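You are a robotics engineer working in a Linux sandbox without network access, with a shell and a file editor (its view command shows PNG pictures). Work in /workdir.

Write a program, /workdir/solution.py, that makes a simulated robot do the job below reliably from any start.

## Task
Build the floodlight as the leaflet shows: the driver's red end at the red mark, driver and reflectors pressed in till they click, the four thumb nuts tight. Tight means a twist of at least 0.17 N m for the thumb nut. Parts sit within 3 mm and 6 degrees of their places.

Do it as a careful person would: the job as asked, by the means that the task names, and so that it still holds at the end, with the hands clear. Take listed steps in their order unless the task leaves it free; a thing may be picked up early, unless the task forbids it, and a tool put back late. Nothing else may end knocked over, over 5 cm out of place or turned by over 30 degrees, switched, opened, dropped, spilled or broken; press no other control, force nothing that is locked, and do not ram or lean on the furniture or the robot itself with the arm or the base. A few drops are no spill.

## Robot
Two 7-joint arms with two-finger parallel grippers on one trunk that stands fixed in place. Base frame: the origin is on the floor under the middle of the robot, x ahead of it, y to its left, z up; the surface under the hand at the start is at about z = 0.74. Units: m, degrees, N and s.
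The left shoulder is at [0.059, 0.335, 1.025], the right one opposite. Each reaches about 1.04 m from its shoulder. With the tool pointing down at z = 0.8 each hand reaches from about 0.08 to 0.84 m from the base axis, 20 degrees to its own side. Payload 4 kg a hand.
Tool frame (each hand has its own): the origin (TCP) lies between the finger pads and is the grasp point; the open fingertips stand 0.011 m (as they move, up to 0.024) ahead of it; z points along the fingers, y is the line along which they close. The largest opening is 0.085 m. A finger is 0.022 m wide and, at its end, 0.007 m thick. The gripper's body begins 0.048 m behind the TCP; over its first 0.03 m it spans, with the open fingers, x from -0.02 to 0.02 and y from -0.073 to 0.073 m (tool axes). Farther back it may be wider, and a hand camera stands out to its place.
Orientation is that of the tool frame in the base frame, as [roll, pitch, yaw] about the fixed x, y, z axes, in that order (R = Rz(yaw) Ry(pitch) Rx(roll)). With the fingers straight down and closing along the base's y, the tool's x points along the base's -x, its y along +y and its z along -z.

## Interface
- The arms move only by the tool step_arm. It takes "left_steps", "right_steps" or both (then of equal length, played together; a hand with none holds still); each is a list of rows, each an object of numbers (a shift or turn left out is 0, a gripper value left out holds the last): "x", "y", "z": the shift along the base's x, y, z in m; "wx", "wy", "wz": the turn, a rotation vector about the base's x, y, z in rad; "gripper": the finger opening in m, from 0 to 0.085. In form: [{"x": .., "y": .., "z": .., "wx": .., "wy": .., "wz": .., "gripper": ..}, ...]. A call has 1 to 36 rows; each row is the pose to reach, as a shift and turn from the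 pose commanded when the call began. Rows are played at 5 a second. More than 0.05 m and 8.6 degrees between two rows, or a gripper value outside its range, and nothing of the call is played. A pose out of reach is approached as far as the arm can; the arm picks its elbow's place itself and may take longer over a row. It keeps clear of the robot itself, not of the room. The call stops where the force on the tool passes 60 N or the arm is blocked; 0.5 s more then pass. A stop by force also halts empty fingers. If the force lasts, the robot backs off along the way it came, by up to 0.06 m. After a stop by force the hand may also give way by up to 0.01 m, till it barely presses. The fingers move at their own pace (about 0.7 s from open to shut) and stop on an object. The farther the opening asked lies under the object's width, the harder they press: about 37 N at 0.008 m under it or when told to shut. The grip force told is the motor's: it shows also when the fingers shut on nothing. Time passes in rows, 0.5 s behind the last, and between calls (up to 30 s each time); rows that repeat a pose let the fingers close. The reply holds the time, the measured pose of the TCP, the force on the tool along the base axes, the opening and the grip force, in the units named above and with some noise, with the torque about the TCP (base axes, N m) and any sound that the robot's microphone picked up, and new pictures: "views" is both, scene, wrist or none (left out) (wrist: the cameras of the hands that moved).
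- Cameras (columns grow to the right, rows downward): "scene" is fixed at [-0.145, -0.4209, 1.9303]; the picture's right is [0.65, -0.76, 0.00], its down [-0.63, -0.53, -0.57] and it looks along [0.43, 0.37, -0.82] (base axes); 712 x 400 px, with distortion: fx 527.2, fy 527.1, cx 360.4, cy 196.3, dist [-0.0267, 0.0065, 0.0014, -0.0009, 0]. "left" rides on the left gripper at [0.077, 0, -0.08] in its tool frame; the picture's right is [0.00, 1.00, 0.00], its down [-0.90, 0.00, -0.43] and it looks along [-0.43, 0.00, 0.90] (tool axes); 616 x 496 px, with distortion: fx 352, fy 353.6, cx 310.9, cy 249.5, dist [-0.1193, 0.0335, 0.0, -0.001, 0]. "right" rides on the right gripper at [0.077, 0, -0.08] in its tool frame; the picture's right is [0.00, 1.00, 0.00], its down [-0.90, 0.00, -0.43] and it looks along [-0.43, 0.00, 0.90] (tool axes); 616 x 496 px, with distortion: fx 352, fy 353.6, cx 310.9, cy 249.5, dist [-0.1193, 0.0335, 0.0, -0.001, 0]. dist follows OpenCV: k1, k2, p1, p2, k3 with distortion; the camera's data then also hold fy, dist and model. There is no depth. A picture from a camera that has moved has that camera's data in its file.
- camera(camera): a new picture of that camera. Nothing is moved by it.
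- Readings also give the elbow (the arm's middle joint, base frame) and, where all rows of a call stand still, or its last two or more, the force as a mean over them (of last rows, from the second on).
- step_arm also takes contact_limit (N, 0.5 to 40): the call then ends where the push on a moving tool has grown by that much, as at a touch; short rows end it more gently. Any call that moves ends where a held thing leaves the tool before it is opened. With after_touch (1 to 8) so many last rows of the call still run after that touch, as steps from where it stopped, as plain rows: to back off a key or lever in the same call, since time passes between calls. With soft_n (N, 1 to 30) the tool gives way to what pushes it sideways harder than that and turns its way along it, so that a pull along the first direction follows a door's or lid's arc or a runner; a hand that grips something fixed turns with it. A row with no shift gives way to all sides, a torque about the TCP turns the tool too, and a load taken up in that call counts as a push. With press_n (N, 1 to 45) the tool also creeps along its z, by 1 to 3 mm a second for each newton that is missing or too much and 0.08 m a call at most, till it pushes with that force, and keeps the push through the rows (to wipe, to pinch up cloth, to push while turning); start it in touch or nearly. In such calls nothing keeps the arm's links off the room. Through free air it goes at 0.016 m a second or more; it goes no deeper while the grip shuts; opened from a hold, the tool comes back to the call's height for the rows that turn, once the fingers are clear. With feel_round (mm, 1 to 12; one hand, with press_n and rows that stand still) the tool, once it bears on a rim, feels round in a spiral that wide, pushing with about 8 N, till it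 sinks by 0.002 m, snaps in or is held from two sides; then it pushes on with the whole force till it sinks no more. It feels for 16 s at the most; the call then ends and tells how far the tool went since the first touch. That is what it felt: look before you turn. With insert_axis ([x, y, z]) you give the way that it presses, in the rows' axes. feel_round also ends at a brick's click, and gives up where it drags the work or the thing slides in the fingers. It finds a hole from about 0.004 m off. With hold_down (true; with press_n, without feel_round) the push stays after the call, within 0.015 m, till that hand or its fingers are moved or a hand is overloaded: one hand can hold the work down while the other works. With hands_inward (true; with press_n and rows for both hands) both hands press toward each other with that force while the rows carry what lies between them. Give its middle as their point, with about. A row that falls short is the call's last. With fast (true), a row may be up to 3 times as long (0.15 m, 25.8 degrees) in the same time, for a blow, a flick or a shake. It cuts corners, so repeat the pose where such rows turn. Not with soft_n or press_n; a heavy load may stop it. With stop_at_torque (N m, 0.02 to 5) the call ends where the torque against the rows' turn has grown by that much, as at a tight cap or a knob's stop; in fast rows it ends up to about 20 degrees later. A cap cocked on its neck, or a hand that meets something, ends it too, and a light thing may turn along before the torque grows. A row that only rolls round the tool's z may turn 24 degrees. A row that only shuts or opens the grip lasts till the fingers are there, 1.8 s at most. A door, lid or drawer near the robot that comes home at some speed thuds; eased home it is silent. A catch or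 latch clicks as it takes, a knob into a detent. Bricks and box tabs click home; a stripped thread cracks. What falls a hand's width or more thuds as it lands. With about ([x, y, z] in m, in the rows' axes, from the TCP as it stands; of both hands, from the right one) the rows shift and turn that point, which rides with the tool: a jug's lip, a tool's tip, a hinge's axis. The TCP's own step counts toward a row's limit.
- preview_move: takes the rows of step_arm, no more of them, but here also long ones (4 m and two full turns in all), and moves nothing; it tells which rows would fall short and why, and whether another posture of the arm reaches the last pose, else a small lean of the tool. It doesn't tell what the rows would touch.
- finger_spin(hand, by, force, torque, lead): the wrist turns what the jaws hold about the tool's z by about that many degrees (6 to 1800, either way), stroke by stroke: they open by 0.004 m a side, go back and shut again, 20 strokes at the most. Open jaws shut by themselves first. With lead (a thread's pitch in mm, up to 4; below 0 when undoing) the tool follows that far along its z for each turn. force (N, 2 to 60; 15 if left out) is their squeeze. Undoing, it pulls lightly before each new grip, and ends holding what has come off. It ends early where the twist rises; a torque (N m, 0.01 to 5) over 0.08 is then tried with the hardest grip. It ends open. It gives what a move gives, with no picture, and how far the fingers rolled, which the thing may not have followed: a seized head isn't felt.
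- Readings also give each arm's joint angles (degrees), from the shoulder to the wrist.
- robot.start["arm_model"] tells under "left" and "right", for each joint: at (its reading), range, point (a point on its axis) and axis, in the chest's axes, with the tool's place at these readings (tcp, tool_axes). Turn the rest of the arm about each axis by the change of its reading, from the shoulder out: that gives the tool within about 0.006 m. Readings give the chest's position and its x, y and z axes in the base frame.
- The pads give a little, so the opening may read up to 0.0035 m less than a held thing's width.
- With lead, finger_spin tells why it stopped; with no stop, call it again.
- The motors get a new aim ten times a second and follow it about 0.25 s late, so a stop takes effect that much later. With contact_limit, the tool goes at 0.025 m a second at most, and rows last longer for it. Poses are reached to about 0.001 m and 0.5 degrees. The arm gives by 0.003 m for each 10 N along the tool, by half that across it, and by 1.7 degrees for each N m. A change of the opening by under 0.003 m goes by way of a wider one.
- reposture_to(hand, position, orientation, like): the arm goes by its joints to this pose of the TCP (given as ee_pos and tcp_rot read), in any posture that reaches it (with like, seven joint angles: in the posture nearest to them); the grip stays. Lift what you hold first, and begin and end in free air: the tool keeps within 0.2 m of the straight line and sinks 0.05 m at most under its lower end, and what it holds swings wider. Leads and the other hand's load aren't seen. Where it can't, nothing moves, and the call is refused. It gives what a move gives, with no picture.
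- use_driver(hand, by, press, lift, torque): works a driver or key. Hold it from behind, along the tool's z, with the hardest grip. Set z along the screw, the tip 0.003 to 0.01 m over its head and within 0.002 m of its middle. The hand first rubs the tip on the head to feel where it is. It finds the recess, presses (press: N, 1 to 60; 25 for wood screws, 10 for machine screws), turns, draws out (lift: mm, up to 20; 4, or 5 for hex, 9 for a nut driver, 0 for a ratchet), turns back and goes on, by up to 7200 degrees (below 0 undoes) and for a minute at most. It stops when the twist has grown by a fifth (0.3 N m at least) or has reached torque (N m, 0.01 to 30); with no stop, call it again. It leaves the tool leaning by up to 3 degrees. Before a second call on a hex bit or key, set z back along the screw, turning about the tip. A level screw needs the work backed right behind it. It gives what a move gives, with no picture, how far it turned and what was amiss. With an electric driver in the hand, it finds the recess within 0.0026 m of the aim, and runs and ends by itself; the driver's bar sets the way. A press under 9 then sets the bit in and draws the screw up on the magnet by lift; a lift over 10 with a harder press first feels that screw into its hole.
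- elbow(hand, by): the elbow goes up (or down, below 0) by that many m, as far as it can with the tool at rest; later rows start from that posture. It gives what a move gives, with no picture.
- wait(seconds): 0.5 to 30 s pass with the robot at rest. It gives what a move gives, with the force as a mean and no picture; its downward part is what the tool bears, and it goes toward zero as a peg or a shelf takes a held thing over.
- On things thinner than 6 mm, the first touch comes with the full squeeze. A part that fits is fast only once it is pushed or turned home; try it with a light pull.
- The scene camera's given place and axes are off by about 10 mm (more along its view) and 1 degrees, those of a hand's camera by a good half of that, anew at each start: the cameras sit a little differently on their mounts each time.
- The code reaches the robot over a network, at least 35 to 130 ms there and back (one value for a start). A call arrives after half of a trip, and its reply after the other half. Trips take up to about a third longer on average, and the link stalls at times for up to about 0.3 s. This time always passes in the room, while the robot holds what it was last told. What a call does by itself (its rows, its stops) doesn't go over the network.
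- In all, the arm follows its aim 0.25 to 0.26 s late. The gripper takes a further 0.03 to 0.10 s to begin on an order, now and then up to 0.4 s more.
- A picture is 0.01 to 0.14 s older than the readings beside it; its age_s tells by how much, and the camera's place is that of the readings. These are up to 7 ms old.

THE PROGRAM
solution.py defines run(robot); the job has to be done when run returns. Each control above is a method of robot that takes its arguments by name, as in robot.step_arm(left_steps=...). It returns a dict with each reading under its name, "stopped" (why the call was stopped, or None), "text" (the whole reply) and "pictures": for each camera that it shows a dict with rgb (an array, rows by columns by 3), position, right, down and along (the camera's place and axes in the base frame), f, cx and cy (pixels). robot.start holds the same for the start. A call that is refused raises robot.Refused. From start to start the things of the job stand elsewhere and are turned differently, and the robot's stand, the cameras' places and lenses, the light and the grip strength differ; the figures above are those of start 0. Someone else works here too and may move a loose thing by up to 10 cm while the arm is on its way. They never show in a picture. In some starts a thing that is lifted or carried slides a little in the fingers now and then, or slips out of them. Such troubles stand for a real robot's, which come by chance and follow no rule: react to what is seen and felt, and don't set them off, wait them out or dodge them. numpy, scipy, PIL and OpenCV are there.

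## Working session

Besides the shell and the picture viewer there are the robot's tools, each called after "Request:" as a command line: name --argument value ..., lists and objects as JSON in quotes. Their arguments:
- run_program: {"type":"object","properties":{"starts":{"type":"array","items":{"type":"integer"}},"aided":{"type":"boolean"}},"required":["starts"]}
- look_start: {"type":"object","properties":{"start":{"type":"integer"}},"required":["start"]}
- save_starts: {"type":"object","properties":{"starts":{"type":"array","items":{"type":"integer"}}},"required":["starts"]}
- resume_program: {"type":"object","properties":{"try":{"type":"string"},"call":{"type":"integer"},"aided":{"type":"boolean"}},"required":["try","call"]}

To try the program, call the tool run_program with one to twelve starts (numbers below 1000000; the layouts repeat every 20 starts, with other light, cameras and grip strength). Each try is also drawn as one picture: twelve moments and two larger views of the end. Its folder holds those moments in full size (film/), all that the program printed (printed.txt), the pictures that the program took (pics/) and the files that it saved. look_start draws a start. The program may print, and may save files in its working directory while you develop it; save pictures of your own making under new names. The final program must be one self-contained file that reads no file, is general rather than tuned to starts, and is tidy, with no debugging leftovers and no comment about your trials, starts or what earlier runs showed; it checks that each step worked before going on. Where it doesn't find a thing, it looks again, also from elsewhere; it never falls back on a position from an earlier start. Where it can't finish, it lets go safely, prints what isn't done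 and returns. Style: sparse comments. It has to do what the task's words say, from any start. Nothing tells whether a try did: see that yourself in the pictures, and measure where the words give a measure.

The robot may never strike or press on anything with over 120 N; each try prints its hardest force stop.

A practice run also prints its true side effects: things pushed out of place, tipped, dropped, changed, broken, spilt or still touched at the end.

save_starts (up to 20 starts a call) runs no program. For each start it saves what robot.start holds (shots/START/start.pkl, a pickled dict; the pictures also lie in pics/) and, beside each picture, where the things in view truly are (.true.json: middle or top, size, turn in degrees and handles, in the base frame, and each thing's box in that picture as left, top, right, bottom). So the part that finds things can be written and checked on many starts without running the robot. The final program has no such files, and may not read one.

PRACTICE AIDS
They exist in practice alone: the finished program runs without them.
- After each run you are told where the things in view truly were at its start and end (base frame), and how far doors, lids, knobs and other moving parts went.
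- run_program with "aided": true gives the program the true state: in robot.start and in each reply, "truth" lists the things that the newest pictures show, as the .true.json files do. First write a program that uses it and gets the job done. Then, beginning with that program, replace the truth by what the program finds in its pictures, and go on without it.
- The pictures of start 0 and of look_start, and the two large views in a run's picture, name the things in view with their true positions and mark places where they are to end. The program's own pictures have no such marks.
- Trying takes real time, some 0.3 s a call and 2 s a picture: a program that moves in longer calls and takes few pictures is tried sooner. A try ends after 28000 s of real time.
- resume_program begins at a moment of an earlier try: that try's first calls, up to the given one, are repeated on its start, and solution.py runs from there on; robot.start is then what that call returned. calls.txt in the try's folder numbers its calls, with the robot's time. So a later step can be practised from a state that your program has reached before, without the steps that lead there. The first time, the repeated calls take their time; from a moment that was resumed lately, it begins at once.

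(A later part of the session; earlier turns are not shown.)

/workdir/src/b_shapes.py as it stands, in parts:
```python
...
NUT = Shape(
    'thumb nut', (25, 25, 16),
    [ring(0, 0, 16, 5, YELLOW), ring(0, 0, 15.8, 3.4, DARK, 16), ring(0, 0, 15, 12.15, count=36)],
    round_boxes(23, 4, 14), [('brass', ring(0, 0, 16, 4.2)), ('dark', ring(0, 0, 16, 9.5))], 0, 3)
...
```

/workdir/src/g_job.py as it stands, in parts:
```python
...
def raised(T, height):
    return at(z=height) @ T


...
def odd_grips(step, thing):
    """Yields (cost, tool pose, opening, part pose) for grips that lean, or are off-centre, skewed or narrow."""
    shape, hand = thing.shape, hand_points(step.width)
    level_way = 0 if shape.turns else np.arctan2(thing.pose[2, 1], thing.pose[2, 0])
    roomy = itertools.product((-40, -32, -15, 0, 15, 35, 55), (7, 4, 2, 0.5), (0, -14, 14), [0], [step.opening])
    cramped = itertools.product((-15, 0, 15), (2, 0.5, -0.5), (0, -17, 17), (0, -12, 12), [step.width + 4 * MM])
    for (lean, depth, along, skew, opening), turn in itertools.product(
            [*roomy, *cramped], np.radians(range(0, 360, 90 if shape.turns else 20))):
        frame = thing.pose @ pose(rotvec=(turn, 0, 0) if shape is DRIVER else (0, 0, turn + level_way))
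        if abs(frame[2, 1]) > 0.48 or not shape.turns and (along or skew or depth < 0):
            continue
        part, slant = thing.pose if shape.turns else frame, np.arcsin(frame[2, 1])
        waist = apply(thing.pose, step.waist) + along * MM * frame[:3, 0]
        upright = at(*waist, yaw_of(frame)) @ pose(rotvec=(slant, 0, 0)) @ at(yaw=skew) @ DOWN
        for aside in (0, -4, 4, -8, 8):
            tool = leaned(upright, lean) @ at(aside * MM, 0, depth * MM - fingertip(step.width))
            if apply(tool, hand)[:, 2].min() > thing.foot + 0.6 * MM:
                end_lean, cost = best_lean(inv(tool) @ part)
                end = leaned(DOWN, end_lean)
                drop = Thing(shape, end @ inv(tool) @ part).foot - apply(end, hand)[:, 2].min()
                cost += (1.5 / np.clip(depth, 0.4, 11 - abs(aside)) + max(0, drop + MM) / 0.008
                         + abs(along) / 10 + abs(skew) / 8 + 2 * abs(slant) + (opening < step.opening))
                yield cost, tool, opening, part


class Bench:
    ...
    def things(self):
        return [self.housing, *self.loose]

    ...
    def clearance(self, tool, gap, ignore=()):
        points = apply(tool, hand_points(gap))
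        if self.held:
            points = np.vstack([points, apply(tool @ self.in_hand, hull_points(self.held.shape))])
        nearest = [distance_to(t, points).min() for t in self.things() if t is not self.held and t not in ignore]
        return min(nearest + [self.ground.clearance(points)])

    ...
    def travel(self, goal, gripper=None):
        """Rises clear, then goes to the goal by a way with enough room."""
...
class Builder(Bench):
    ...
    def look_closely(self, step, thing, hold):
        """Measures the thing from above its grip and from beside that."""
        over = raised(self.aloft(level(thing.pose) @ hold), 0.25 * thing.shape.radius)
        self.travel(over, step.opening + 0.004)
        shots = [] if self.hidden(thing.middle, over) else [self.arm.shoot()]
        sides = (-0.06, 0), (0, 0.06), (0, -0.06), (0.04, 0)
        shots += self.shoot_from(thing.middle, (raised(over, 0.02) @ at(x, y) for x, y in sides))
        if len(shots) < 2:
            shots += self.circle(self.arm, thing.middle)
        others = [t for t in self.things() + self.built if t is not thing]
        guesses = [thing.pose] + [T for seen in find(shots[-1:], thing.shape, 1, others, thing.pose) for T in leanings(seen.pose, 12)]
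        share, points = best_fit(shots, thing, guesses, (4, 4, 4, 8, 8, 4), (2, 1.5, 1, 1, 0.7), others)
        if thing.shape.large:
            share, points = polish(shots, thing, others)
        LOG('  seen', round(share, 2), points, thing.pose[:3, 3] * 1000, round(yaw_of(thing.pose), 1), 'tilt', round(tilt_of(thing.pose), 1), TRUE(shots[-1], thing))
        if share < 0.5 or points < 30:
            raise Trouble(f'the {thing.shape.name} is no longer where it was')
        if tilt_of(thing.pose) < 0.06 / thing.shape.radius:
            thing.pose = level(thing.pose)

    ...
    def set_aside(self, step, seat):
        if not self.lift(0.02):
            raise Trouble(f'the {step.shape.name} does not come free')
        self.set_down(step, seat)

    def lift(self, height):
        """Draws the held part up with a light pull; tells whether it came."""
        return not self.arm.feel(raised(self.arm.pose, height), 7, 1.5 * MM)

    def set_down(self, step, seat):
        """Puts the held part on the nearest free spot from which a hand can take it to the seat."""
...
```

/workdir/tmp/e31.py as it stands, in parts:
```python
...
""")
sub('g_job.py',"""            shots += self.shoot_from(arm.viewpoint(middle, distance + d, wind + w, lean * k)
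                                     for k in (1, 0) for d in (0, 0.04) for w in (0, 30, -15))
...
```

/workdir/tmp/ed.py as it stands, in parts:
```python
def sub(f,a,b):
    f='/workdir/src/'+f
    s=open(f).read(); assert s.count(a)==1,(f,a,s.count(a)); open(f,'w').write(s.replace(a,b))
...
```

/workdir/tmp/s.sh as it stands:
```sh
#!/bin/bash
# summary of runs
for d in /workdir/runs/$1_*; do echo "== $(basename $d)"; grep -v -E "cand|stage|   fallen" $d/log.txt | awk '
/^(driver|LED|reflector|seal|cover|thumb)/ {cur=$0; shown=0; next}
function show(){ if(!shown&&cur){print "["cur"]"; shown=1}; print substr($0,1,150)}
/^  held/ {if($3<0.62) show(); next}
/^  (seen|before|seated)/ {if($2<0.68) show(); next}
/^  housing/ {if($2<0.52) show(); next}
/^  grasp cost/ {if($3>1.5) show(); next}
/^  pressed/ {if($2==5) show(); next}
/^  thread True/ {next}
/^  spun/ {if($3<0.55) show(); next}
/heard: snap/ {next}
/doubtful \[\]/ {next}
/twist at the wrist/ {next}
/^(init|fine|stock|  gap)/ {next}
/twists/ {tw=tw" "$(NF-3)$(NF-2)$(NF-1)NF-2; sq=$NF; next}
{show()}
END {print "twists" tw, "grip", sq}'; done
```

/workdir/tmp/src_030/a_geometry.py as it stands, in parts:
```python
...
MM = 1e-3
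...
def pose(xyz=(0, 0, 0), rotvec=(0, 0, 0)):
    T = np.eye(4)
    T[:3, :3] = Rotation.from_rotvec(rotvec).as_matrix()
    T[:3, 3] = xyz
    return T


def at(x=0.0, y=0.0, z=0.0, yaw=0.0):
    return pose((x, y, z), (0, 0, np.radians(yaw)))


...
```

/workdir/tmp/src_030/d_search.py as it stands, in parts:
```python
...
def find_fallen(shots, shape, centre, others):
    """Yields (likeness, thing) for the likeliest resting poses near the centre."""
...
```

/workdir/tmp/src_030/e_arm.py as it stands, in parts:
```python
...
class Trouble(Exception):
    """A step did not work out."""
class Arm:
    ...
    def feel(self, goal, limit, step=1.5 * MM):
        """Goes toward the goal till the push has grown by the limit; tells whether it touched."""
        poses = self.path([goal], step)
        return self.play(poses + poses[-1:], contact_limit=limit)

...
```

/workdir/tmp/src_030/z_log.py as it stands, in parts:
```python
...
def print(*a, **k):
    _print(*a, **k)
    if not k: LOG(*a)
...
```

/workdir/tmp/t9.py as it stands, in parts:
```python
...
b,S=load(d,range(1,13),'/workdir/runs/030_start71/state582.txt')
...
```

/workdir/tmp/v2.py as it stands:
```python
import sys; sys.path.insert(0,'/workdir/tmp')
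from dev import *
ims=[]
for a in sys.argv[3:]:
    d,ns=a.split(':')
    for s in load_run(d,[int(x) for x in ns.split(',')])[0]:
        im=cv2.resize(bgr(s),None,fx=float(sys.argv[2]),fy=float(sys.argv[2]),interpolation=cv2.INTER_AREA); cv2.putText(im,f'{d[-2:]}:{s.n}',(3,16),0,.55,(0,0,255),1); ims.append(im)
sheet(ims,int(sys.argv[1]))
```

```bash
cd /workdir/tmp; python3 - <<'E'
from ed import *
sub('g_job.py',"""+ abs(along) / 10 + abs(skew) / 8 + 2 * abs(slant)""","""+ abs(lean) / 100 + abs(along) / 10 + abs(skew) / 8 + 2 * abs(slant)""")
E
cat >> t9.py <<'E'
print(list(find_fallen([],NUT,t.middle,b.things())))
E
cd ..; ./build.sh; cd tmp; python3 t9.py; cd ..; ./build.sh tmp/st/state582.txt
```

```text
-0.03 2.8 right 16 awk 0.5 15 178 False 0.9 1.8
-0.02 24.8 right 8 awk 0.7 15 204 False 1.6 3.6
-0.01 65.6 right 354 awk 0.9 32 60 False 1.9 5.4
0 92.7 right 1 awk 1.1 40 65 False 2.0 8.1
0.01 123.8 right 9 awk 1.5 55 227 False 1.9 8.1
0.02 153.6 right 24 awk 3.9 55 250 False 1.5 12.4
0.03 175.7 right 197 awk 21.6 55 250 True 1.8 16.7
[]
(np.float64(0.0), 0)
<generator object find_fallen at 0x7f9e730862c0>
(np.float64(0.0), 0)
[]
```

Request:
resume_program --try "030_start71" --call 582

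```text
start 71: the program ran to its end; ended at 1989 s after 92 calls; force stops 0; side effects: none; picture: runs/031_start71/film.png
truly, at the start (base frame, m): floodlight housing middle [0.404, 0.124, 0.772], turned -88.0 degrees; led module middle [0.445, -0.043, 0.759], turned -90.0 degrees; led module middle [0.445, -0.115, 0.759], turned -90.0 degrees; led module middle [0.445, -0.187, 0.759], turned -90.0 degrees; seal frame middle [0.316, 0.421, 0.76], turned -94.0 degrees; glazed cover middle [0.479, 0.41, 0.778], turned -94.0 degrees; led driver middle [0.504, -0.066, 0.758], turned -85.0 degrees; reflector cup middle [0.27, 0.051, 0.749], turned 5.0 degrees; reflector cup middle [0.381, -0.266, 0.749], turned -9.0 degrees; thumb nut middle [0.392, -0.047, 0.754], turned -27.0 degrees; thumb nut middle [0.342, -0.092, 0.754], turned -53.0 degrees; thumb nut middle [0.4, -0.165, 0.754], turned 89.0 degrees; thumb nut middle [0.462, -0.324, 0.748], turned 12.0 degrees; floodlight leaflet middle [0.705, 0.211, 0.873], turned -84.0 degrees; address label middle [0.545, -0.395, 0.815], turned -90.0 degrees; label feeder middle [0.571, -0.395, 0.777], turned -90.0 degrees
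truly, at the end (base frame, m): floodlight housing middle [0.404, 0.124, 0.772], turned -88.0 degrees; led module middle [0.368, 0.123, 0.763], turned -88.0 degrees; led module middle [0.368, 0.073, 0.763], turned -88.0 degrees; seal frame middle [0.39, 0.124, 0.788], turned -88.0 degrees; glazed cover middle [0.39, 0.124, 0.811], turned -88.0 degrees; led driver middle [0.425, 0.125, 0.77], turned -88.0 degrees; reflector cup middle [0.365, 0.173, 0.776], turned 45.0 degrees; reflector cup middle [0.368, 0.073, 0.776], turned 51.0 degrees; reflector cup middle [0.368, 0.123, 0.776], turned 7.0 degrees; thumb nut middle [0.453, 0.039, 0.805], turned -6.0 degrees; thumb nut middle [0.326, 0.208, 0.805], turned -18.0 degrees; thumb nut middle [0.448, 0.211, 0.805], turned 116.0 degrees; thumb nut middle [0.331, 0.036, 0.805], turned 2.0 degrees; red banana plug middle [0.469, -0.71, 0.746], turned 0.0 degrees; floodlight cover board middle [0.391, 0.416, 0.749], turned -94.0 degrees; red banana plug middle [0.511, -0.71, 0.746], turned 0.0 degrees
The floodlight is built.
```

```bash
cd /workdir; grep -v -E "cand|stage" runs/031_start71/log.txt | cut -c1-190; ls runs/031_start71 | grep pkl | head -20 | tr '\n' ' '; cd tmp; python3 v2.py 4 0.6 031_start71:1,2,3,4,5,6,7,8
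```

```text
thumb nut right 92.68 call 584
  grasp cost 92.68 wind 1 room -0.024
  seen 0.85 129 [ 481.8 -381.1  741.7] -0.0 tilt 1.1 
  grasp cost 92.68 wind 1 room -0.024
  turning left 1.12 lean 55 (np.float64(55.00000000000001), 0) waist [-4.  -0.  19.7] open 0.033 room 0.012
  before 0.89 [ -1.1  -0.8  -0.4  10.3 -17.1   0. ]
  gap 0.0249 28.0 [ 0.8 -1.1  2.3]
  set down 0.08 [ 420. -276.  746.]
  examined [ 420.7 -277.4  753. ] [4, 5, 6, 7, 8] 1.23 (1, array([ 419. , -277.3,  748. ]), '')
thumb nut right 0.03 call 616
  grasp cost 0.03 wind 117 room 0.033
  seen 0.94 143 [ 419.8 -276.8  741.3] 0.0 tilt 1.7 
  grasp cost 0.02 wind 121 room 0.03
  before 0.89 [-0.4 -0.6 -0.   3.7  8.5 -0. ]
  gap 0.0246 27.5 [-0.1 -0.5  0. ]
  held 12 0.79 [ 0.1  0.1 -0.  -0.1  0.7  0. ] 
  held 13 0.8 [-0.1  0.1 -0.  -0.   0.6  0. ] 
  housing 0.58 405 [-0.6 -0.4  0.7  0.4 -0.5  0.9]
  held 14 0.77 [ 0.   0.  -0.   0.1  0.6 -0. ] 
  housing 0.69 345 [ 0.1 -0.4  0.2  0.2 -0.2 -1.2]
  held 15 0.78 [ 0.   0.  -0.   0.1  0.6  0. ] 
  housing 0.67 295 [-0.2  0.   0.2  0.1 -0.2  0.7]
  thread True
  housing 0.81 177 [ 0.2  0.1 -0.  -0.1  0.2  3.1]
  spun False 0.86 [ 0.1 -0.3  2.8  0.6  5.   0. ] [ 0.2 -0.5 -5.9 -7.4  2.5 -0. ] 
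  housing 0.84 168 [-0.1  0.1 -0.  -0.1  0.2 -0.9]
  spun False 0.83 [-0.1 -0.2  0.6  1.   0.1 -0. ] [-0.7  0.1  1.  10.2 11.3  0.1] 
  !! 660 the twist at the wrist rose to the torque asked for ['fingers rolled: 219.0', 'strokes: 4', 'stopped: the twist at the wrist rose to the torque asked for']
  housing 0.6 211 [-0.1 -0.3 -0.  -0.2  0.  -2.9]
  spun True 0.87 [-0.2  0.3  0.6  1.4 -0.7 -0. ] [-0.1  0.3 -0.9  1.9 -2.4 -0. ] 
  twists [0.25, 0.36, 0.23, 0.32] 27.3
  housing 0.68 400 [-0.2  0.1 -0.3  0.1 -0.1 -2.1]
  seated 0.84 64 [0.1 0.  0.3 1.7 3.4 0. ] 
The floodlight is built.
v001_right.pkl v002_right.pkl v003_left.pkl v004_right.pkl v005_right.pkl v006_right.pkl v007_right.pkl v008_right.pkl v009_right.pkl v010_right.pkl v011_right.pkl v012_right.pkl v013_right.pkl v014_right.pkl v015_right.pkl v016_right.pkl v017_right.pkl v018_right.pkl v019_right.pkl 
```

View /workdir/tmp/a.png

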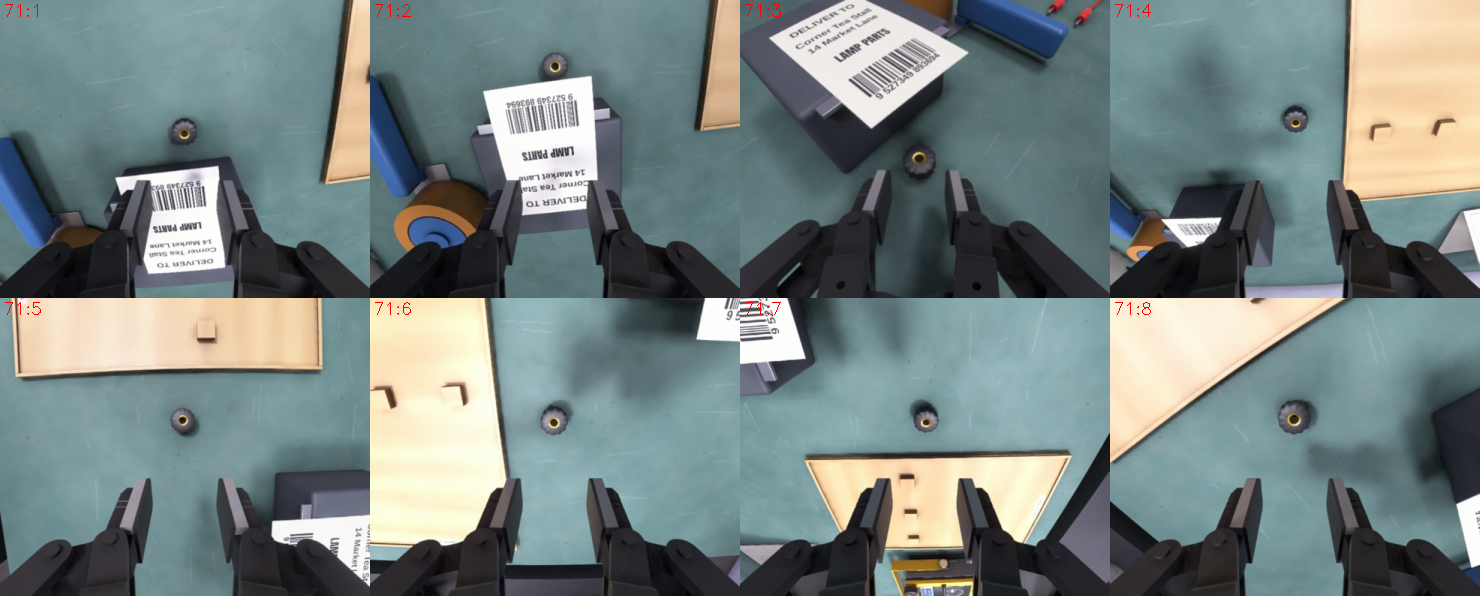

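```bash
cd /workdir/tmp; python3 - <<'E'
from ed import *
sub('g_job.py',"""        self.travel(over, step.opening + 0.004)
""","""        if self.clearance(over, step.opening, self.things()) < 0:
            over = raised(over, 0.04)
        self.travel(over, step.opening + 0.004)
""")
sub('g_job.py',"""        if not self.lift(0.02):
            raise Trouble(f'the {step.shape.name} does not come free')
        self.set_down(step, seat)
""","""        \"\"\"Lifts the held part, draws it out from under what overhangs it and sets it down in the open.\"\"\"
        arm = self.arm
        if not self.lift(0.02):
            raise Trouble(f'the {step.shape.name} does not come free')
        if self.clearance(raised(arm.pose, 0.05), arm.gap, self.things()) < 0:
            arm.feel(at(*-0.06 * arm.pose[:2, 2]) @ arm.pose, 5, 4 * MM)
        self.set_down(step, seat)
""")
E
cd ..; ./build.sh; rm -rf tmp/src_032; cp -r src tmp/src_032
```

```text
(no output)
```

Request:
run_program --starts '[81,82,83,84,85,86,87,88,89,90]'

```text
start 81: the program ran to its end; ended at 1774 s after 588 calls; force stops 0; side effects: none; picture: runs/032_start81/film.png
truly, at the start (base frame, m): floodlight housing middle [0.462, 0.156, 0.772], turned -146.0 degrees; led module middle [0.445, -0.043, 0.759], turned -90.0 degrees; led module middle [0.445, -0.115, 0.759], turned -90.0 degrees; led module middle [0.445, -0.187, 0.759], turned -90.0 degrees; seal frame middle [0.322, 0.472, 0.76], turned -96.0 degrees; glazed cover middle [0.496, 0.476, 0.778], turned -90.0 degrees; led driver middle [0.529, -0.08, 0.758], turned 68.0 degrees; reflector cup middle [0.265, 0.275, 0.749], turned 44.0 degrees; reflector cup middle [0.256, 0.128, 0.749], turned -18.0 degrees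; reflector cup middle [0.462, -0.284, 0.749], turned 151.0 degrees; thumb nut middle [0.243, 0.021, 0.748], turned 142.0 degrees; thumb nut middle [0.314, -0.104, 0.754], turned 85.0 degrees; thumb nut middle [0.379, -0.119, 0.754], turned 63.0 degrees; thumb nut middle [0.383, -0.21, 0.754], turned -140.0 degrees; address label middle [0.545, -0.395, 0.815], turned -90.0 degrees; label feeder middle [0.571, -0.395, 0.777], turned -90.0 degrees
truly, at the end (base frame, m): floodlight housing middle [0.462, 0.154, 0.772], turned -146.0 degrees; led module middle [0.483, 0.211, 0.763], turned -146.0 degrees; led module middle [0.442, 0.184, 0.763], turned -146.0 degrees; led module middle [0.401, 0.156, 0.763], turned -146.0 degrees; seal frame middle [0.455, 0.165, 0.788], turned -146.0 degrees; glazed cover middle [0.454, 0.165, 0.811], turned -146.0 degrees; led driver middle [0.474, 0.136, 0.77], turned -146.0 degrees; reflector cup middle [0.442, 0.184, 0.776], turned -50.0 degrees; reflector cup middle [0.483, 0.211, 0.776], turned -59.0 degrees; reflector cup middle [0.401, 0.156, 0.776], turned 95.0 degrees; thumb nut middle [0.559, 0.163, 0.805], turned 154.0 degrees; thumb nut middle [0.417, 0.067, 0.805], turned 118.0 degrees; thumb nut middle [0.492, 0.264, 0.805], turned 118.0 degrees; thumb nut middle [0.349, 0.168, 0.805], turned -96.0 degrees; floodlight cover board middle [0.397, 0.464, 0.749], turned -96.0 degrees; red banana plug middle [0.469, -0.71, 0.746], turned 0.0 degrees
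The floodlight is built.

start 82: the program ran to its end; ended at 1853 s after 617 calls; force stops 0; side effects: none; picture: runs/032_start82/film.png
truly, at the start (base frame, m): floodlight housing middle [0.408, 0.238, 0.772], turned 10.0 degrees; led module middle [0.487, -0.012, 0.759], turned -94.0 degrees; led module middle [0.482, -0.084, 0.759], turned -94.0 degrees; led module middle [0.476, -0.155, 0.759], turned -94.0 degrees; seal frame middle [0.4, 0.512, 0.76], turned -91.0 degrees; glazed cover middle [0.564, 0.51, 0.778], turned -91.0 degrees; led driver middle [0.553, -0.089, 0.758], turned -94.0 degrees; reflector cup middle [0.582, 0.093, 0.749], turned -88.0 degrees; reflector cup middle [0.469, 0.083, 0.749], turned 32.0 degrees; reflector cup middle [0.393, -0.206, 0.749], turned 47.0 degrees; thumb nut middle [0.385, 0.085, 0.748], turned -131.0 degrees; thumb nut middle [0.318, -0.04, 0.754], turned 140.0 degrees; thumb nut middle [0.332, -0.1, 0.754], turned 86.0 degrees; thumb nut middle [0.399, -0.127, 0.754], turned -88.0 degrees; address label middle [0.595, -0.345, 0.815], turned -90.0 degrees; label feeder middle [0.621, -0.345, 0.777], turned -90.0 degrees
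truly, at the end (base frame, m): floodlight housing middle [0.405, 0.24, 0.772], turned 10.0 degrees; led module middle [0.461, 0.213, 0.763], turned 11.0 degrees; led module middle [0.412, 0.204, 0.763], turned 11.0 degrees; led module middle [0.363, 0.194, 0.763], turned 10.0 degrees; seal frame middle [0.407, 0.225, 0.788], turned 11.0 degrees; glazed cover middle [0.407, 0.226, 0.811], turned 11.0 degrees; led driver middle [0.401, 0.261, 0.77], turned 10.0 degrees; reflector cup middle [0.412, 0.204, 0.776], turned 5.0 degrees; reflector cup middle [0.363, 0.194, 0.776], turned 118.0 degrees; reflector cup middle [0.461, 0.213, 0.776], turned 178.0 degrees; thumb nut middle [0.481, 0.301, 0.805], turned -77.0 degrees; thumb nut middle [0.503, 0.181, 0.805], turned 160.0 degrees; thumb nut middle [0.312, 0.27, 0.805], turned 120.0 degrees; thumb nut middle [0.334, 0.15, 0.805], turned -40.0 degrees; floodlight cover board middle [0.476, 0.511, 0.749], turned -91.0 degrees; red banana plug middle [0.519, -0.66, 0.746], turned 0.0 degrees
The floodlight is built.

start 83: the program ran to its end; ended at 1995 s after 707 calls; force stops 0; side effects: none; picture: runs/032_start83/film.png
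truly, at the start (base frame, m): floodlight housing middle [0.466, 0.203, 0.772], turned -110.0 degrees; led module middle [0.434, 0.007, 0.759], turned -92.0 degrees; led module middle [0.431, -0.065, 0.759], turned -92.0 degrees; led module middle [0.429, -0.137, 0.759], turned -92.0 degrees; seal frame middle [0.326, 0.478, 0.76], turned -79.0 degrees; glazed cover middle [0.487, 0.51, 0.778], turned -79.0 degrees; led driver middle [0.602, -0.055, 0.752], turned 107.0 degrees; reflector cup middle [0.359, -0.282, 0.749], turned -84.0 degrees; reflector cup middle [0.362, 0.009, 0.755], turned -69.0 degrees; reflector cup middle [0.498, -0.051, 0.755], turned -34.0 degrees; thumb nut middle [0.249, 0.235, 0.748], turned -61.0 degrees; thumb nut middle [0.296, 0.015, 0.754], turned -178.0 degrees; thumb nut middle [0.251, -0.024, 0.754], turned -56.0 degrees; thumb nut middle [0.349, -0.122, 0.754], turned -158.0 degrees; floodlight leaflet middle [0.761, 0.201, 0.873], turned -87.0 degrees; address label middle [0.545, -0.345, 0.815], turned -90.0 degrees
truly, at the end (base frame, m): floodlight housing middle [0.468, 0.201, 0.772], turned -109.0 degrees; led module middle [0.449, 0.26, 0.763], turned -110.0 degrees; led module middle [0.417, 0.166, 0.763], turned -110.0 degrees; led module middle [0.433, 0.213, 0.763], turned -109.0 degrees; seal frame middle [0.455, 0.206, 0.788], turned -109.0 degrees; glazed cover middle [0.455, 0.206, 0.811], turned -109.0 degrees; led driver middle [0.488, 0.194, 0.77], turned -109.0 degrees; reflector cup middle [0.417, 0.166, 0.776], turned -82.0 degrees; reflector cup middle [0.449, 0.26, 0.776], turned -73.0 degrees; reflector cup middle [0.433, 0.213, 0.776], turned -38.0 degrees; thumb nut middle [0.368, 0.145, 0.805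], turned -59.0 degrees; thumb nut middle [0.425, 0.307, 0.805], turned -109.0 degrees; thumb nut middle [0.54, 0.267, 0.805], turned 52.0 degrees; thumb nut middle [0.483, 0.105, 0.805], turned -148.0 degrees; floodlight cover board middle [0.401, 0.493, 0.749], turned -79.0 degrees; red banana plug middle [0.469, -0.66, 0.746], turned 0.0 degrees
Looking again: the right hand lost its part.
The floodlight is built.

start 84: the program ran to its end; ended at 1790 s after 607 calls; force stops 0; side effects: none; picture: runs/032_start84/film.png
truly, at the start (base frame, m): floodlight housing middle [0.441, 0.235, 0.772], turned -169.0 degrees; led module middle [0.528, -0.01, 0.759], turned -90.0 degrees; led module middle [0.528, -0.082, 0.759], turned -90.0 degrees; led module middle [0.528, -0.154, 0.759], turned -90.0 degrees; seal frame middle [0.406, 0.494, 0.76], turned -89.0 degrees; glazed cover middle [0.591, 0.525, 0.778], turned 90.0 degrees; led driver middle [0.6, -0.082, 0.758], turned -90.0 degrees; reflector cup middle [0.407, 0.089, 0.749], turned -127.0 degrees; reflector cup middle [0.636, 0.234, 0.749], turned 147.0 degrees; reflector cup middle [0.437, -0.125, 0.755], turned 165.0 degrees; thumb nut middle [0.414, 0.009, 0.754], turned 44.0 degrees; thumb nut middle [0.38, -0.055, 0.754], turned 90.0 degrees; thumb nut middle [0.38, -0.109, 0.754], turned 90.0 degrees; thumb nut middle [0.56, -0.263, 0.748], turned 121.0 degrees; address label middle [0.645, -0.345, 0.815], turned -90.0 degrees; floodlight parts board middle [0.488, -0.082, 0.747], turned -90.0 degrees
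truly, at the end (base frame, m): floodlight housing middle [0.438, 0.235, 0.772], turned -171.0 degrees; led module middle [0.481, 0.279, 0.763], turned 9.0 degrees; led module middle [0.432, 0.27, 0.763], turned 9.0 degrees; led module middle [0.383, 0.263, 0.763], turned 9.0 degrees; seal frame middle [0.435, 0.249, 0.788], turned 9.0 degrees; glazed cover middle [0.436, 0.249, 0.811], turned -171.0 degrees; led driver middle [0.442, 0.213, 0.77], turned -171.0 degrees; reflector cup middle [0.481, 0.279, 0.776], turned -21.0 degrees; reflector cup middle [0.432, 0.27, 0.776], turned -126.0 degrees; reflector cup middle [0.383, 0.263, 0.776], turned -71.0 degrees; thumb nut middle [0.531, 0.203, 0.805], turned 58.0 degrees; thumb nut middle [0.361, 0.174, 0.805], turned 126.0 degrees; thumb nut middle [0.511, 0.323, 0.805], turned 163.0 degrees; thumb nut middle [0.341, 0.295, 0.805], turned 147.0 degrees; floodlight cover board middle [0.482, 0.495, 0.749], turned -89.0 degrees; red banana plug middle [0.569, -0.66, 0.746], turned 0.0 degrees
The floodlight is built.

start 85: the program ran to its end; ended at 2062 s after 706 calls; force stops 0; side effects: none; picture: runs/032_start85/film.png
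truly, at the start (base frame, m): floodlight housing middle [0.505, 0.195, 0.772], turned -111.0 degrees; led module middle [0.495, 0.007, 0.759], turned -90.0 degrees; led module middle [0.495, -0.065, 0.759], turned -90.0 degrees; led module middle [0.495, -0.137, 0.759], turned -90.0 degrees; seal frame middle [0.381, 0.505, 0.76], turned -95.0 degrees; glazed cover middle [0.599, 0.572, 0.774], turned 60.0 degrees; led driver middle [0.598, -0.117, 0.758], turned 95.0 degrees; reflector cup middle [0.331, 0.196, 0.749], turned -155.0 degrees; reflector cup middle [0.572, 0.025, 0.755], turned 111.0 degrees; reflector cup middle [0.331, -0.233, 0.749], turned -144.0 degrees; thumb nut middle [0.304, 0.025, 0.754], turned 50.0 degrees; thumb nut middle [0.305, -0.077, 0.754], turned 41.0 degrees; thumb nut middle [0.347, -0.092, 0.754], turned 90.0 degrees; thumb nut middle [0.41, -0.24, 0.748], turned 140.0 degrees; address label middle [0.595, -0.345, 0.815], turned -90.0 degrees; label feeder middle [0.621, -0.345, 0.777], turned -90.0 degrees
truly, at the end (base frame, m): floodlight housing middle [0.504, 0.193, 0.772], turned -111.0 degrees; led module middle [0.488, 0.253, 0.763], turned -111.0 degrees; led module middle [0.471, 0.206, 0.763], turned -111.0 degrees; led module middle [0.452, 0.16, 0.763], turned -111.0 degrees; seal frame middle [0.491, 0.198, 0.788], turned -111.0 degrees; glazed cover middle [0.491, 0.199, 0.811], turned 69.0 degrees; led driver middle [0.524, 0.185, 0.77], turned -111.0 degrees; reflector cup middle [0.471, 0.206, 0.776], turned -176.0 degrees; reflector cup middle [0.488, 0.253, 0.776], turned 90.0 degrees; reflector cup middle [0.452, 0.16, 0.776], turned -127.0 degrees; thumb nut middle [0.403, 0.14, 0.805], turned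 78.0 degrees; thumb nut middle [0.579, 0.256, 0.805], turned 87.0 degrees; thumb nut middle [0.465, 0.301, 0.805], turned -156.0 degrees; thumb nut middle [0.516, 0.096, 0.805], turned 173.0 degrees; floodlight cover board middle [0.457, 0.499, 0.749], turned -95.0 degrees; red banana plug middle [0.519, -0.66, 0.746], turned 0.0 degrees
Looking again: the left hand lost its part.
Looking again: the driver is no longer between the fingers.
Looking again: the left hand lost its part.
The floodlight is built.

start 86: the program ran to its end; ended at 1800 s after 586 calls; force stops 0; side effects: none; picture: runs/032_start86/film.png
truly, at the start (base frame, m): floodlight housing middle [0.437, 0.195, 0.772], turned 178.0 degrees; led module middle [0.545, -0.043, 0.759], turned -90.0 degrees; led module middle [0.545, -0.115, 0.759], turned -90.0 degrees; led module middle [0.545, -0.187, 0.759], turned -90.0 degrees; seal frame middle [0.429, 0.415, 0.76], turned -90.0 degrees; glazed cover middle [0.634, 0.367, 0.777], turned -90.0 degrees; led driver middle [0.617, -0.115, 0.758], turned -90.0 degrees; reflector cup middle [0.717, -0.138, 0.749], turned -92.0 degrees; reflector cup middle [0.488, -0.203, 0.755], turned -171.0 degrees; reflector cup middle [0.433, 0.066, 0.749], turned -11.0 degrees; thumb nut middle [0.354, 0.031, 0.748], turned 9.0 degrees; thumb nut middle [0.461, -0.042, 0.754], turned -140.0 degrees; thumb nut middle [0.327, -0.142, 0.748], turned 58.0 degrees; thumb nut middle [0.404, -0.169, 0.754], turned -45.0 degrees; floodlight parts board middle [0.505, -0.115, 0.747], turned -90.0 degrees; address label middle [0.645, -0.395, 0.815], turned -90.0 degrees
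truly, at the end (base frame, m): floodlight housing middle [0.437, 0.194, 0.772], turned 178.0 degrees; led module middle [0.488, 0.228, 0.763], turned -2.0 degrees; led module middle [0.438, 0.23, 0.763], turned -3.0 degrees; led module middle [0.388, 0.232, 0.763], turned -2.0 degrees; seal frame middle [0.437, 0.208, 0.788], turned -2.0 degrees; glazed cover middle [0.437, 0.207, 0.811], turned -2.0 degrees; led driver middle [0.436, 0.172, 0.77], turned 178.0 degrees; reflector cup middle [0.388, 0.232, 0.776], turned 11.0 degrees; reflector cup middle [0.438, 0.23, 0.776], turned -69.0 degrees; reflector cup middle [0.488, 0.228, 0.776], turned 83.0 degrees; thumb nut middle [0.349, 0.151, 0.805], turned 23.0 degrees; thumb nut middle [0.526, 0.265, 0.805], turned -93.0 degrees; thumb nut middle [0.354, 0.273, 0.805], turned 173.0 degrees; thumb nut middle [0.52, 0.143, 0.805], turned -13.0 degrees; floodlight cover board middle [0.505, 0.415, 0.749], turned -90.0 degrees; red banana plug middle [0.569, -0.71, 0.746], turned 0.0 degrees
The floodlight is built.

start 87: the program ran to its end; ended at 1754 s after 574 calls; force stops 0; side effects: none; picture: runs/032_start87/film.png
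truly, at the start (base frame, m): floodlight housing middle [0.542, 0.06, 0.772], turned -19.0 degrees; led module middle [0.545, -0.143, 0.759], turned -90.0 degrees; led module middle [0.545, -0.215, 0.759], turned -90.0 degrees; led module middle [0.545, -0.287, 0.759], turned -90.0 degrees; seal frame middle [0.433, 0.338, 0.76], turned -92.0 degrees; glazed cover middle [0.653, 0.394, 0.777], turned 177.0 degrees; led driver middle [0.631, -0.254, 0.758], turned 115.0 degrees; reflector cup middle [0.425, -0.428, 0.749], turned -62.0 degrees; reflector cup middle [0.511, -0.4, 0.749], turned -53.0 degrees; reflector cup middle [0.469, -0.287, 0.755], turned 90.0 degrees; thumb nut middle [0.327, -0.022, 0.748], turned -124.0 degrees; thumb nut middle [0.447, -0.118, 0.754], turned 36.0 degrees; thumb nut middle [0.42, -0.244, 0.754], turned -110.0 degrees; thumb nut middle [0.397, -0.296, 0.754], turned 90.0 degrees; address label middle [0.645, -0.495, 0.815], turned -90.0 degrees; label feeder middle [0.671, -0.495, 0.777], turned -90.0 degrees
truly, at the end (base frame, m): floodlight housing middle [0.542, 0.061, 0.772], turned -18.0 degrees; led module middle [0.483, 0.043, 0.763], turned -18.0 degrees; led module middle [0.531, 0.027, 0.763], turned -18.0 degrees; led module middle [0.578, 0.011, 0.763], turned -18.0 degrees; seal frame middle [0.537, 0.048, 0.788], turned -18.0 degrees; glazed cover middle [0.536, 0.047, 0.811], turned 162.0 degrees; led driver middle [0.549, 0.082, 0.77], turned -18.0 degrees; reflector cup middle [0.578, 0.011, 0.776], turned 55.0 degrees; reflector cup middle [0.531, 0.027, 0.776], turned 56.0 degrees; reflector cup middle [0.483, 0.043, 0.776], turned -176.0 degrees; thumb nut middle [0.6, -0.037, 0.805], turned 45.0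 degrees; thumb nut middle [0.436, 0.017, 0.805], turned -76.0 degrees; address label middle [0.645, -0.495, 0.815], turned -90.0 degrees
The floodlight is built.

start 88: the program ran to its end; ended at 2310 s after 796 calls; force stops 0; side effects: none; picture: runs/032_start88/film.png
truly, at the start (base frame, m): floodlight housing middle [0.34, 0.032, 0.772], turned -76.0 degrees; led module middle [0.445, -0.143, 0.759], turned -90.0 degrees; led module middle [0.445, -0.215, 0.759], turned -90.0 degrees; led module middle [0.445, -0.287, 0.759], turned -90.0 degrees; seal frame middle [0.321, 0.337, 0.76], turned -93.0 degrees; glazed cover middle [0.484, 0.329, 0.778], turned -93.0 degrees; led driver middle [0.506, -0.185, 0.758], turned 83.0 degrees; reflector cup middle [0.57, 0.093, 0.749], turned -40.0 degrees; reflector cup middle [0.513, -0.366, 0.749], turned 166.0 degrees; reflector cup middle [0.41, -0.366, 0.749], turned 100.0 degrees; thumb nut middle [0.23, -0.152, 0.75], turned 165.0 degrees; thumb nut middle [0.252, -0.218, 0.754], turned -33.0 degrees; thumb nut middle [0.29, -0.268, 0.754], turned -95.0 degrees; thumb nut middle [0.315, -0.427, 0.748], turned 170.0 degrees; address label middle [0.545, -0.495, 0.815], turned -90.0 degrees; label feeder middle [0.571, -0.495, 0.777], turned -90.0 degrees
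truly, at the end (base frame, m): floodlight housing middle [0.341, 0.031, 0.772], turned -76.0 degrees; led module middle [0.293, 0.071, 0.763], turned -76.0 degrees; led module middle [0.306, 0.022, 0.763], turned -76.0 degrees; led module middle [0.318, -0.026, 0.763], turned -76.0 degrees; seal frame middle [0.328, 0.028, 0.788], turned -76.0 degrees; glazed cover middle [0.327, 0.027, 0.811], turned -76.0 degrees; led driver middle [0.362, 0.036, 0.77], turned -76.0 degrees; reflector cup middle [0.293, 0.071, 0.776], turned -33.0 degrees; reflector cup middle [0.318, -0.026, 0.776], turned 179.0 degrees; reflector cup middle [0.306, 0.022, 0.776], turned 151.0 degrees; thumb nut middle [0.288, -0.071, 0.805], turned -89.0 degrees; thumb nut middle [0.366, 0.125, 0.805], turned -5.0 degrees; thumb nut middle [0.407, -0.042, 0.805], turned -66.0 degrees; thumb nut middle [0.248, 0.096, 0.805], turned -90.0 degrees; address label middle [0.545, -0.495, 0.815], turned -90.0 degrees; label feeder middle [0.571, -0.495, 0.777], turned -90.0 degrees
Looking again: the left hand does not reach the thumb nut.
Looking again: the left hand does not reach the thumb nut.
Looking again: the left hand does not reach the thumb nut.
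The floodlight is built.

start 89: the program ran to its end; ended at 1949 s after 654 calls; force stops 0; side effects: none; picture: runs/032_start89/film.png
truly, at the start (base frame, m): floodlight housing middle [0.566, 0.025, 0.772], turned 176.0 degrees; led module middle [0.548, -0.146, 0.759], turned -87.0 degrees; led module middle [0.551, -0.218, 0.759], turned -87.0 degrees; led module middle [0.554, -0.29, 0.759], turned -87.0 degrees; seal frame middle [0.439, 0.386, 0.76], turned -101.0 degrees; glazed cover middle [0.687, 0.402, 0.776], turned -108.0 degrees; led driver middle [0.608, -0.184, 0.758], turned 78.0 degrees; reflector cup middle [0.369, -0.396, 0.749], turned 118.0 degrees; reflector cup middle [0.648, -0.29, 0.755], turned -77.0 degrees; reflector cup middle [0.386, 0.072, 0.749], turned -72.0 degrees; thumb nut middle [0.468, -0.144, 0.754], turned 163.0 degrees; thumb nut middle [0.336, -0.237, 0.75], turned -14.0 degrees; thumb nut middle [0.388, -0.262, 0.754], turned -136.0 degrees; thumb nut middle [0.431, -0.308, 0.754], turned 93.0 degrees; address label middle [0.645, -0.495, 0.815], turned -90.0 degrees; floodlight parts board middle [0.511, -0.22, 0.747], turned -87.0 degrees
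truly, at the end (base frame, m): floodlight housing middle [0.566, 0.024, 0.772], turned 175.0 degrees; led module middle [0.618, 0.056, 0.763], turned -5.0 degrees; led module middle [0.569, 0.061, 0.763], turned -5.0 degrees; led module middle [0.519, 0.065, 0.763], turned -5.0 degrees; seal frame middle [0.566, 0.039, 0.788], turned -5.0 degrees; glazed cover middle [0.567, 0.039, 0.811], turned -5.0 degrees; led driver middle [0.564, 0.003, 0.77], turned 175.0 degrees; reflector cup middle [0.519, 0.065, 0.776], turned -111.0 degrees; reflector cup middle [0.569, 0.061, 0.776], turned 31.0 degrees; reflector cup middle [0.618, 0.056, 0.776], turned 21.0 degrees; thumb nut middle [0.486, 0.106, 0.805], turned 94.0 degrees; thumb nut middle [0.658, 0.092, 0.805], turned -82.0 degrees; address label middle [0.645, -0.495, 0.815], turned -90.0 degrees; floodlight cover board middle [0.514, 0.372, 0.749], turned -101.0 degrees
Looking again: the thumb nut has turned in the fingers.
The floodlight is built.

start 90: the program ran to its end; ended at 1764 s after 611 calls; force stops 0; side effects: none; picture: runs/032_start90/film.png
truly, at the start (base frame, m): floodlight housing middle [0.428, 0.166, 0.772], turned -93.0 degrees; led module middle [0.437, -0.046, 0.759], turned -89.0 degrees; led module middle [0.439, -0.118, 0.759], turned -89.0 degrees; led module middle [0.441, -0.19, 0.759], turned -89.0 degrees; seal frame middle [0.306, 0.431, 0.76], turned -93.0 degrees; glazed cover middle [0.5, 0.485, 0.777], turned 94.0 degrees; led driver middle [0.605, -0.042, 0.752], turned -68.0 degrees; reflector cup middle [0.257, -0.052, 0.755], turned 122.0 degrees; reflector cup middle [0.285, 0.22, 0.749], turned -36.0 degrees; reflector cup middle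 [0.586, 0.076, 0.749], turned 134.0 degrees; thumb nut middle [0.394, 0.023, 0.748], turned 71.0 degrees; thumb nut middle [0.34, -0.117, 0.754], turned -161.0 degrees; thumb nut middle [0.255, -0.134, 0.754], turned 11.0 degrees; thumb nut middle [0.378, -0.187, 0.754], turned -86.0 degrees; address label middle [0.545, -0.395, 0.815], turned -90.0 degrees; label feeder middle [0.571, -0.395, 0.777], turned -90.0 degrees
truly, at the end (base frame, m): floodlight housing middle [0.428, 0.167, 0.772], turned -93.0 degrees; led module middle [0.395, 0.218, 0.763], turned -93.0 degrees; led module middle [0.393, 0.169, 0.763], turned -93.0 degrees; led module middle [0.39, 0.119, 0.763], turned -93.0 degrees; seal frame middle [0.415, 0.167, 0.788], turned -93.0 degrees; glazed cover middle [0.414, 0.167, 0.811], turned 87.0 degrees; led driver middle [0.45, 0.165, 0.77], turned -93.0 degrees; reflector cup middle [0.395, 0.218, 0.776], turned 150.0 degrees; reflector cup middle [0.39, 0.119, 0.776], turned -69.0 degrees; reflector cup middle [0.393, 0.169, 0.776], turned 124.0 degrees; thumb nut middle [0.479, 0.25, 0.805], turned 123.0 degrees; thumb nut middle [0.358, 0.256, 0.805], turned -109.0 degrees; thumb nut middle [0.349, 0.084, 0.805], turned 54.0 degrees; thumb nut middle [0.471, 0.078, 0.805], turned -50.0 degrees; floodlight cover board middle [0.381, 0.427, 0.749], turned -93.0 degrees; red banana plug middle [0.469, -0.71, 0.746], turned 0.0 degrees
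The floodlight is built.
```

```bash
cd /workdir; tmp/s.sh 032 | cut -c1-140
```

```text
== 032_start81
[thumb nut right 5.5 call 535]
  grasp cost 5.5 wind 111 room 0.001
The floodlight is built.
twists [0.46,0.52,0.33]3 0.15,0.46,0.47]8 0.15,0.22,0.34]10 [0.38,0.26,0.34]3 grip 42.8
== 032_start82
[cover left 0.34 call 341]
  housing 0.47 263 [ 0.2 -0.4  0.   0.1  0.  -0.4]
  housing 0.51 266 [ 0.1  0.4 -0.1  0.  -0.  -1.5]
  housing 0.45 228 [-0.  -0.1  0.  -0.  -0.   1. ]
[thumb nut left 0.07 call 554]
  housing 0.47 194 [ 0.2  0.2 -0.4 -0.1  0.2  1.9]
  housing 0.51 191 [ 0.1 -0.2 -0.1 -0.1  0.2 -0.6]
The floodlight is built.
twists 0.28,0.28,0.39]10 0.33,0.26,0.4]7 0.33,0.29,0.38]5 [0.34,0.33,0.41]3 grip 33.3
== 032_start83
[LED module right 0.12 call 122]
  !! 136 stopped in row 17 (right hand): the held thing left the tool; the commanded pose is now the measured one ['stopped in row 17 (right
Looking again: the right hand lost its part.
[LED module left 10.88 call 166]
  grasp cost 10.88 wind 112 room -0.0
  grasp cost 15.73 wind 105 room -0.001
  turning right 1.64 lean 1 (np.float64(-21.989326157552917), 0) waist [ 4.  -0.  18.5] open 0.048 room 0.0059
  set down 0.35 [324.  220.  746.1]
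  examined [323.2 219.5 753. ] [60, 61, 62, 63, 64] 1.21 (0, array([322.7, 220.4, 743.5]), '')
[thumb nut right 0.04 call 646]
The floodlight is built.
twists 0.32,0.24,0.38]5 0.28,0.24,0.42]5 0.26,0.34,0.36]4 [0.28,0.41,0.39]3 grip 33.1
== 032_start84
[driver right 0.39 call 53]
  !! 83 None ['heard: pop']
[reflector left 0.2 call 186]
  held 63 0.61 [ 0.1  0.2 -0.  -0.4 -1.6  0. ] 
[reflector left 0.21 call 230]
  held 72 0.58 [-0.2  0.3 -0.   1.7 -0.5  0. ] 
[cover left 0.34 call 342]
  housing 0.45 202 [-0.   0.   0.1 -0.  -0.   0.9]
[thumb nut right 1.31 call 552]
  housing 0.48 233 [-0.6 -0.4  0.3  0.2 -0.4  0.3]
The floodlight is built.
twists 0.24,0.24,0.43]5 0.23,0.36,0.33]4 0.3,0.29,0.32]6 0.25,0.31,0.35]4 grip 32.4
== 032_start85
[driver left 1.75 call 55]
  grasp cost 1.75 wind 136 room 0.015
  grasp cost 1.85 wind 135 room 0.009
  !! 69 stopped in row 8 (left hand): the held thing left the tool; the commanded pose is now the measured one ['stopped in row 8 (left hand
Looking again: the left hand lost its part.
  doubtful [array([ 595.2, -112.7,  749.3])] oddments [[0.25, 0.21], [0.25, 0.25], [0.25, 0.34], [0.25, 0.61], [0.3, -0.04], [0.41, 0.55], [
  examined [ 595.4 -113.1  757.4] [39, 40, 41, 42, 43] 1.12 (0, array([ 598.1, -116.5,  758.1]), '')
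[driver left 1.72 call 109]
  grasp cost 1.72 wind 135 room 0.011
  grasp cost 1.77 wind 135 room 0.009
  before 0.22 [-1.  -0.6  0.4 -3.  16.7 -5.8]
Looking again: the driver is no longer between the fingers.
[LED module left 0.12 call 188]
  !! 198 stopped in row 22 (left hand): the held thing left the tool; the commanded pose is now the measured one ['stopped in row 22 (left h
Looking again: the left hand lost its part.
[thumb nut left 1.44 call 598]
  grasp cost 3.1 wind 119 room 0.001
[thumb nut left 1.55 call 647]
  grasp cost 1.55 wind 119 room 0.003
  grasp cost 1.97 wind 119 room 0.002
The floodlight is built.
twists 0.27,0.35,0.34]4 0.25,0.34,0.44]9 [0.26,0.31,0.36]3 0.26,0.27,0.47]8 grip 38.8
== 032_start86
[LED module right 2.31 call 160]
  grasp cost 2.31 wind 106 room 0.002
  grasp cost 2.29 wind 107 room 0.002
[cover left 0.28 call 331]
  housing 0.49 251 [-0.2  0.3 -0.1 -0.1 -0.   0.9]
  housing 0.49 233 [ 0.1 -0.1  0.  -0.1 -0.  -1.4]
  housing 0.48 223 [-0.   0.2  0.  -0.  -0.1  0.4]
[thumb nut left 2.29 call 530]
  grasp cost 2.29 wind 61 room 0.002
  grasp cost 2.07 wind 60 room 0.002
The floodlight is built.
twists 0.28,0.3,0.41]5 [0.34,0.35,0.31]3 0.3,0.25,0.39]4 0.33,0.25,0.53]4 grip 33.6
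== 032_start87
[cover left 0.3 call 315]
  housing 0.51 261 [ 0.5 -0.1 -0.1 -0.1  0.   2. ]
  housing 0.49 255 [ 0.1  0.2 -0.  -0.1  0.1 -0.4]
[thumb nut left 1.09 call 509]
The floodlight is built.
twists 0.31,0.31,0.38]5 0.23,0.35,0.37]4 0.11,0.18,0.2]10 0.16,0.19,0.16]10 grip 28.1
== 032_start88
[cover left 0.17 call 325]
  housing 0.5 249 [ 0.1 -0.2  0.1 -0.1  0.  -2.2]
[thumb nut right 0.67 call 426]
  housing 0.49 196 [ 0.3  0.8 -0.3 -0.  -0.2 -0.6]
[thumb nut left 2.32 call 479]
  grasp cost 2.32 wind 161 room 0.002
  grasp cost 1.54 wind 124 room 0.004
  housing 0.51 214 [-0.2  0.1  0.1 -0.1 -0.   0.9]
  housing 0.51 189 [ 0.1 -0.1  0.  -0.1 -0.  -2.8]
[thumb nut left 2.68 call 535]
  grasp cost 2.68 wind 72 room 0.001
Looking again: the left hand does not reach the thumb nut.
[thumb nut left 3.52 call 569]
  grasp cost 3.52 wind 72 room 0.001
Looking again: the left hand does not reach the thumb nut.
[thumb nut left 3.26 call 604]
  grasp cost 3.26 wind 72 room 0.001
Looking again: the left hand does not reach the thumb nut.
  examined [242.6  18.  753. ] [179, 180, 181, 182, 183] 0.23 (96, array([249.1,  16.3, 750.8]), '')
  examined [ 316.5 -124.5  753. ] [184, 185, 186, 187, 188] 0.34 (87, array([ 294.3, -100.2,  751.2]), '')
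  examined [327.6  27.6 807. ] [189, 190, 191, 192, 193] 0.6 (91, array([325.3, -22.3, 823.7]), '')
  examined [ 353.3 -128.7  753. ] [194, 195, 196, 197, 198] 0.2 (154, array([ 352.1, -112.7,  764.4]), '')
  examined [ 389.  -123.7  753. ] [199, 200, 201, 202, 203] 0.32 (87, array([ 392.8, -107.8,  770.9]), '')
  examined [ 233.1 -148.9  753. ] [204, 205, 206, 207, 208] 1.24 (19, array([ 231.1, -152.3,  750.4]), '')
[thumb nut left inf call 705]
  turning left 1.22 lean 0 (np.float64(18.86398520069729), 0) waist [-8.  -0.  16.7] open 0.033 room 0.0066
  set down 0.46 [ 276. -148.  746.]
  examined [ 277.  -147.6  753. ] [210, 211, 212, 213, 214] 1.12 (0, array([ 277.4, -148.2,  754.1]), '')
[thumb nut left 0.1 call 734]
The floodlight is built.
twists 0.28,0.27,0.44]6 0.1,0.41,0.45]7 0.21,0.32,0.38]4 [0.27,0.39,0.44]3 grip 38.9
== 032_start89
[cover left 0.78 call 335]
  housing 0.5 227 [-0.2 -0.1 -0.1 -0.1 -0.  -0.7]
[thumb nut left 4.31 call 546]
  grasp cost 4.31 wind 65 room 0.001
  grasp cost 2.62 wind 65 room 0.001
  before 0.59 [ -0.9   0.3   4.6 -17.1 -79.5  -0.1]
  held 140 0.57 [   7.    -0.5    0.8    0.6 -381.5   -0.4] 
Looking again: the thumb nut has turned in the fingers.
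  set down 0.11 [ 388. -244.  746.]
[thumb nut left 0.06 call 596]
The floodlight is built.
twists 0.29,0.29,0.5]4 0.25,0.32,0.47]5 0.29,0.35,0.4]7 0.27,0.36,0.34]6 grip 42.7
== 032_start90
[thumb nut left 1.08 call 551]
The floodlight is built.
twists 0.25,0.19,0.18]10 0.03,0.11,0.04]10 0.14,0.29,0.19]10 0.33,0.29,0.32]5 grip 26.1
```

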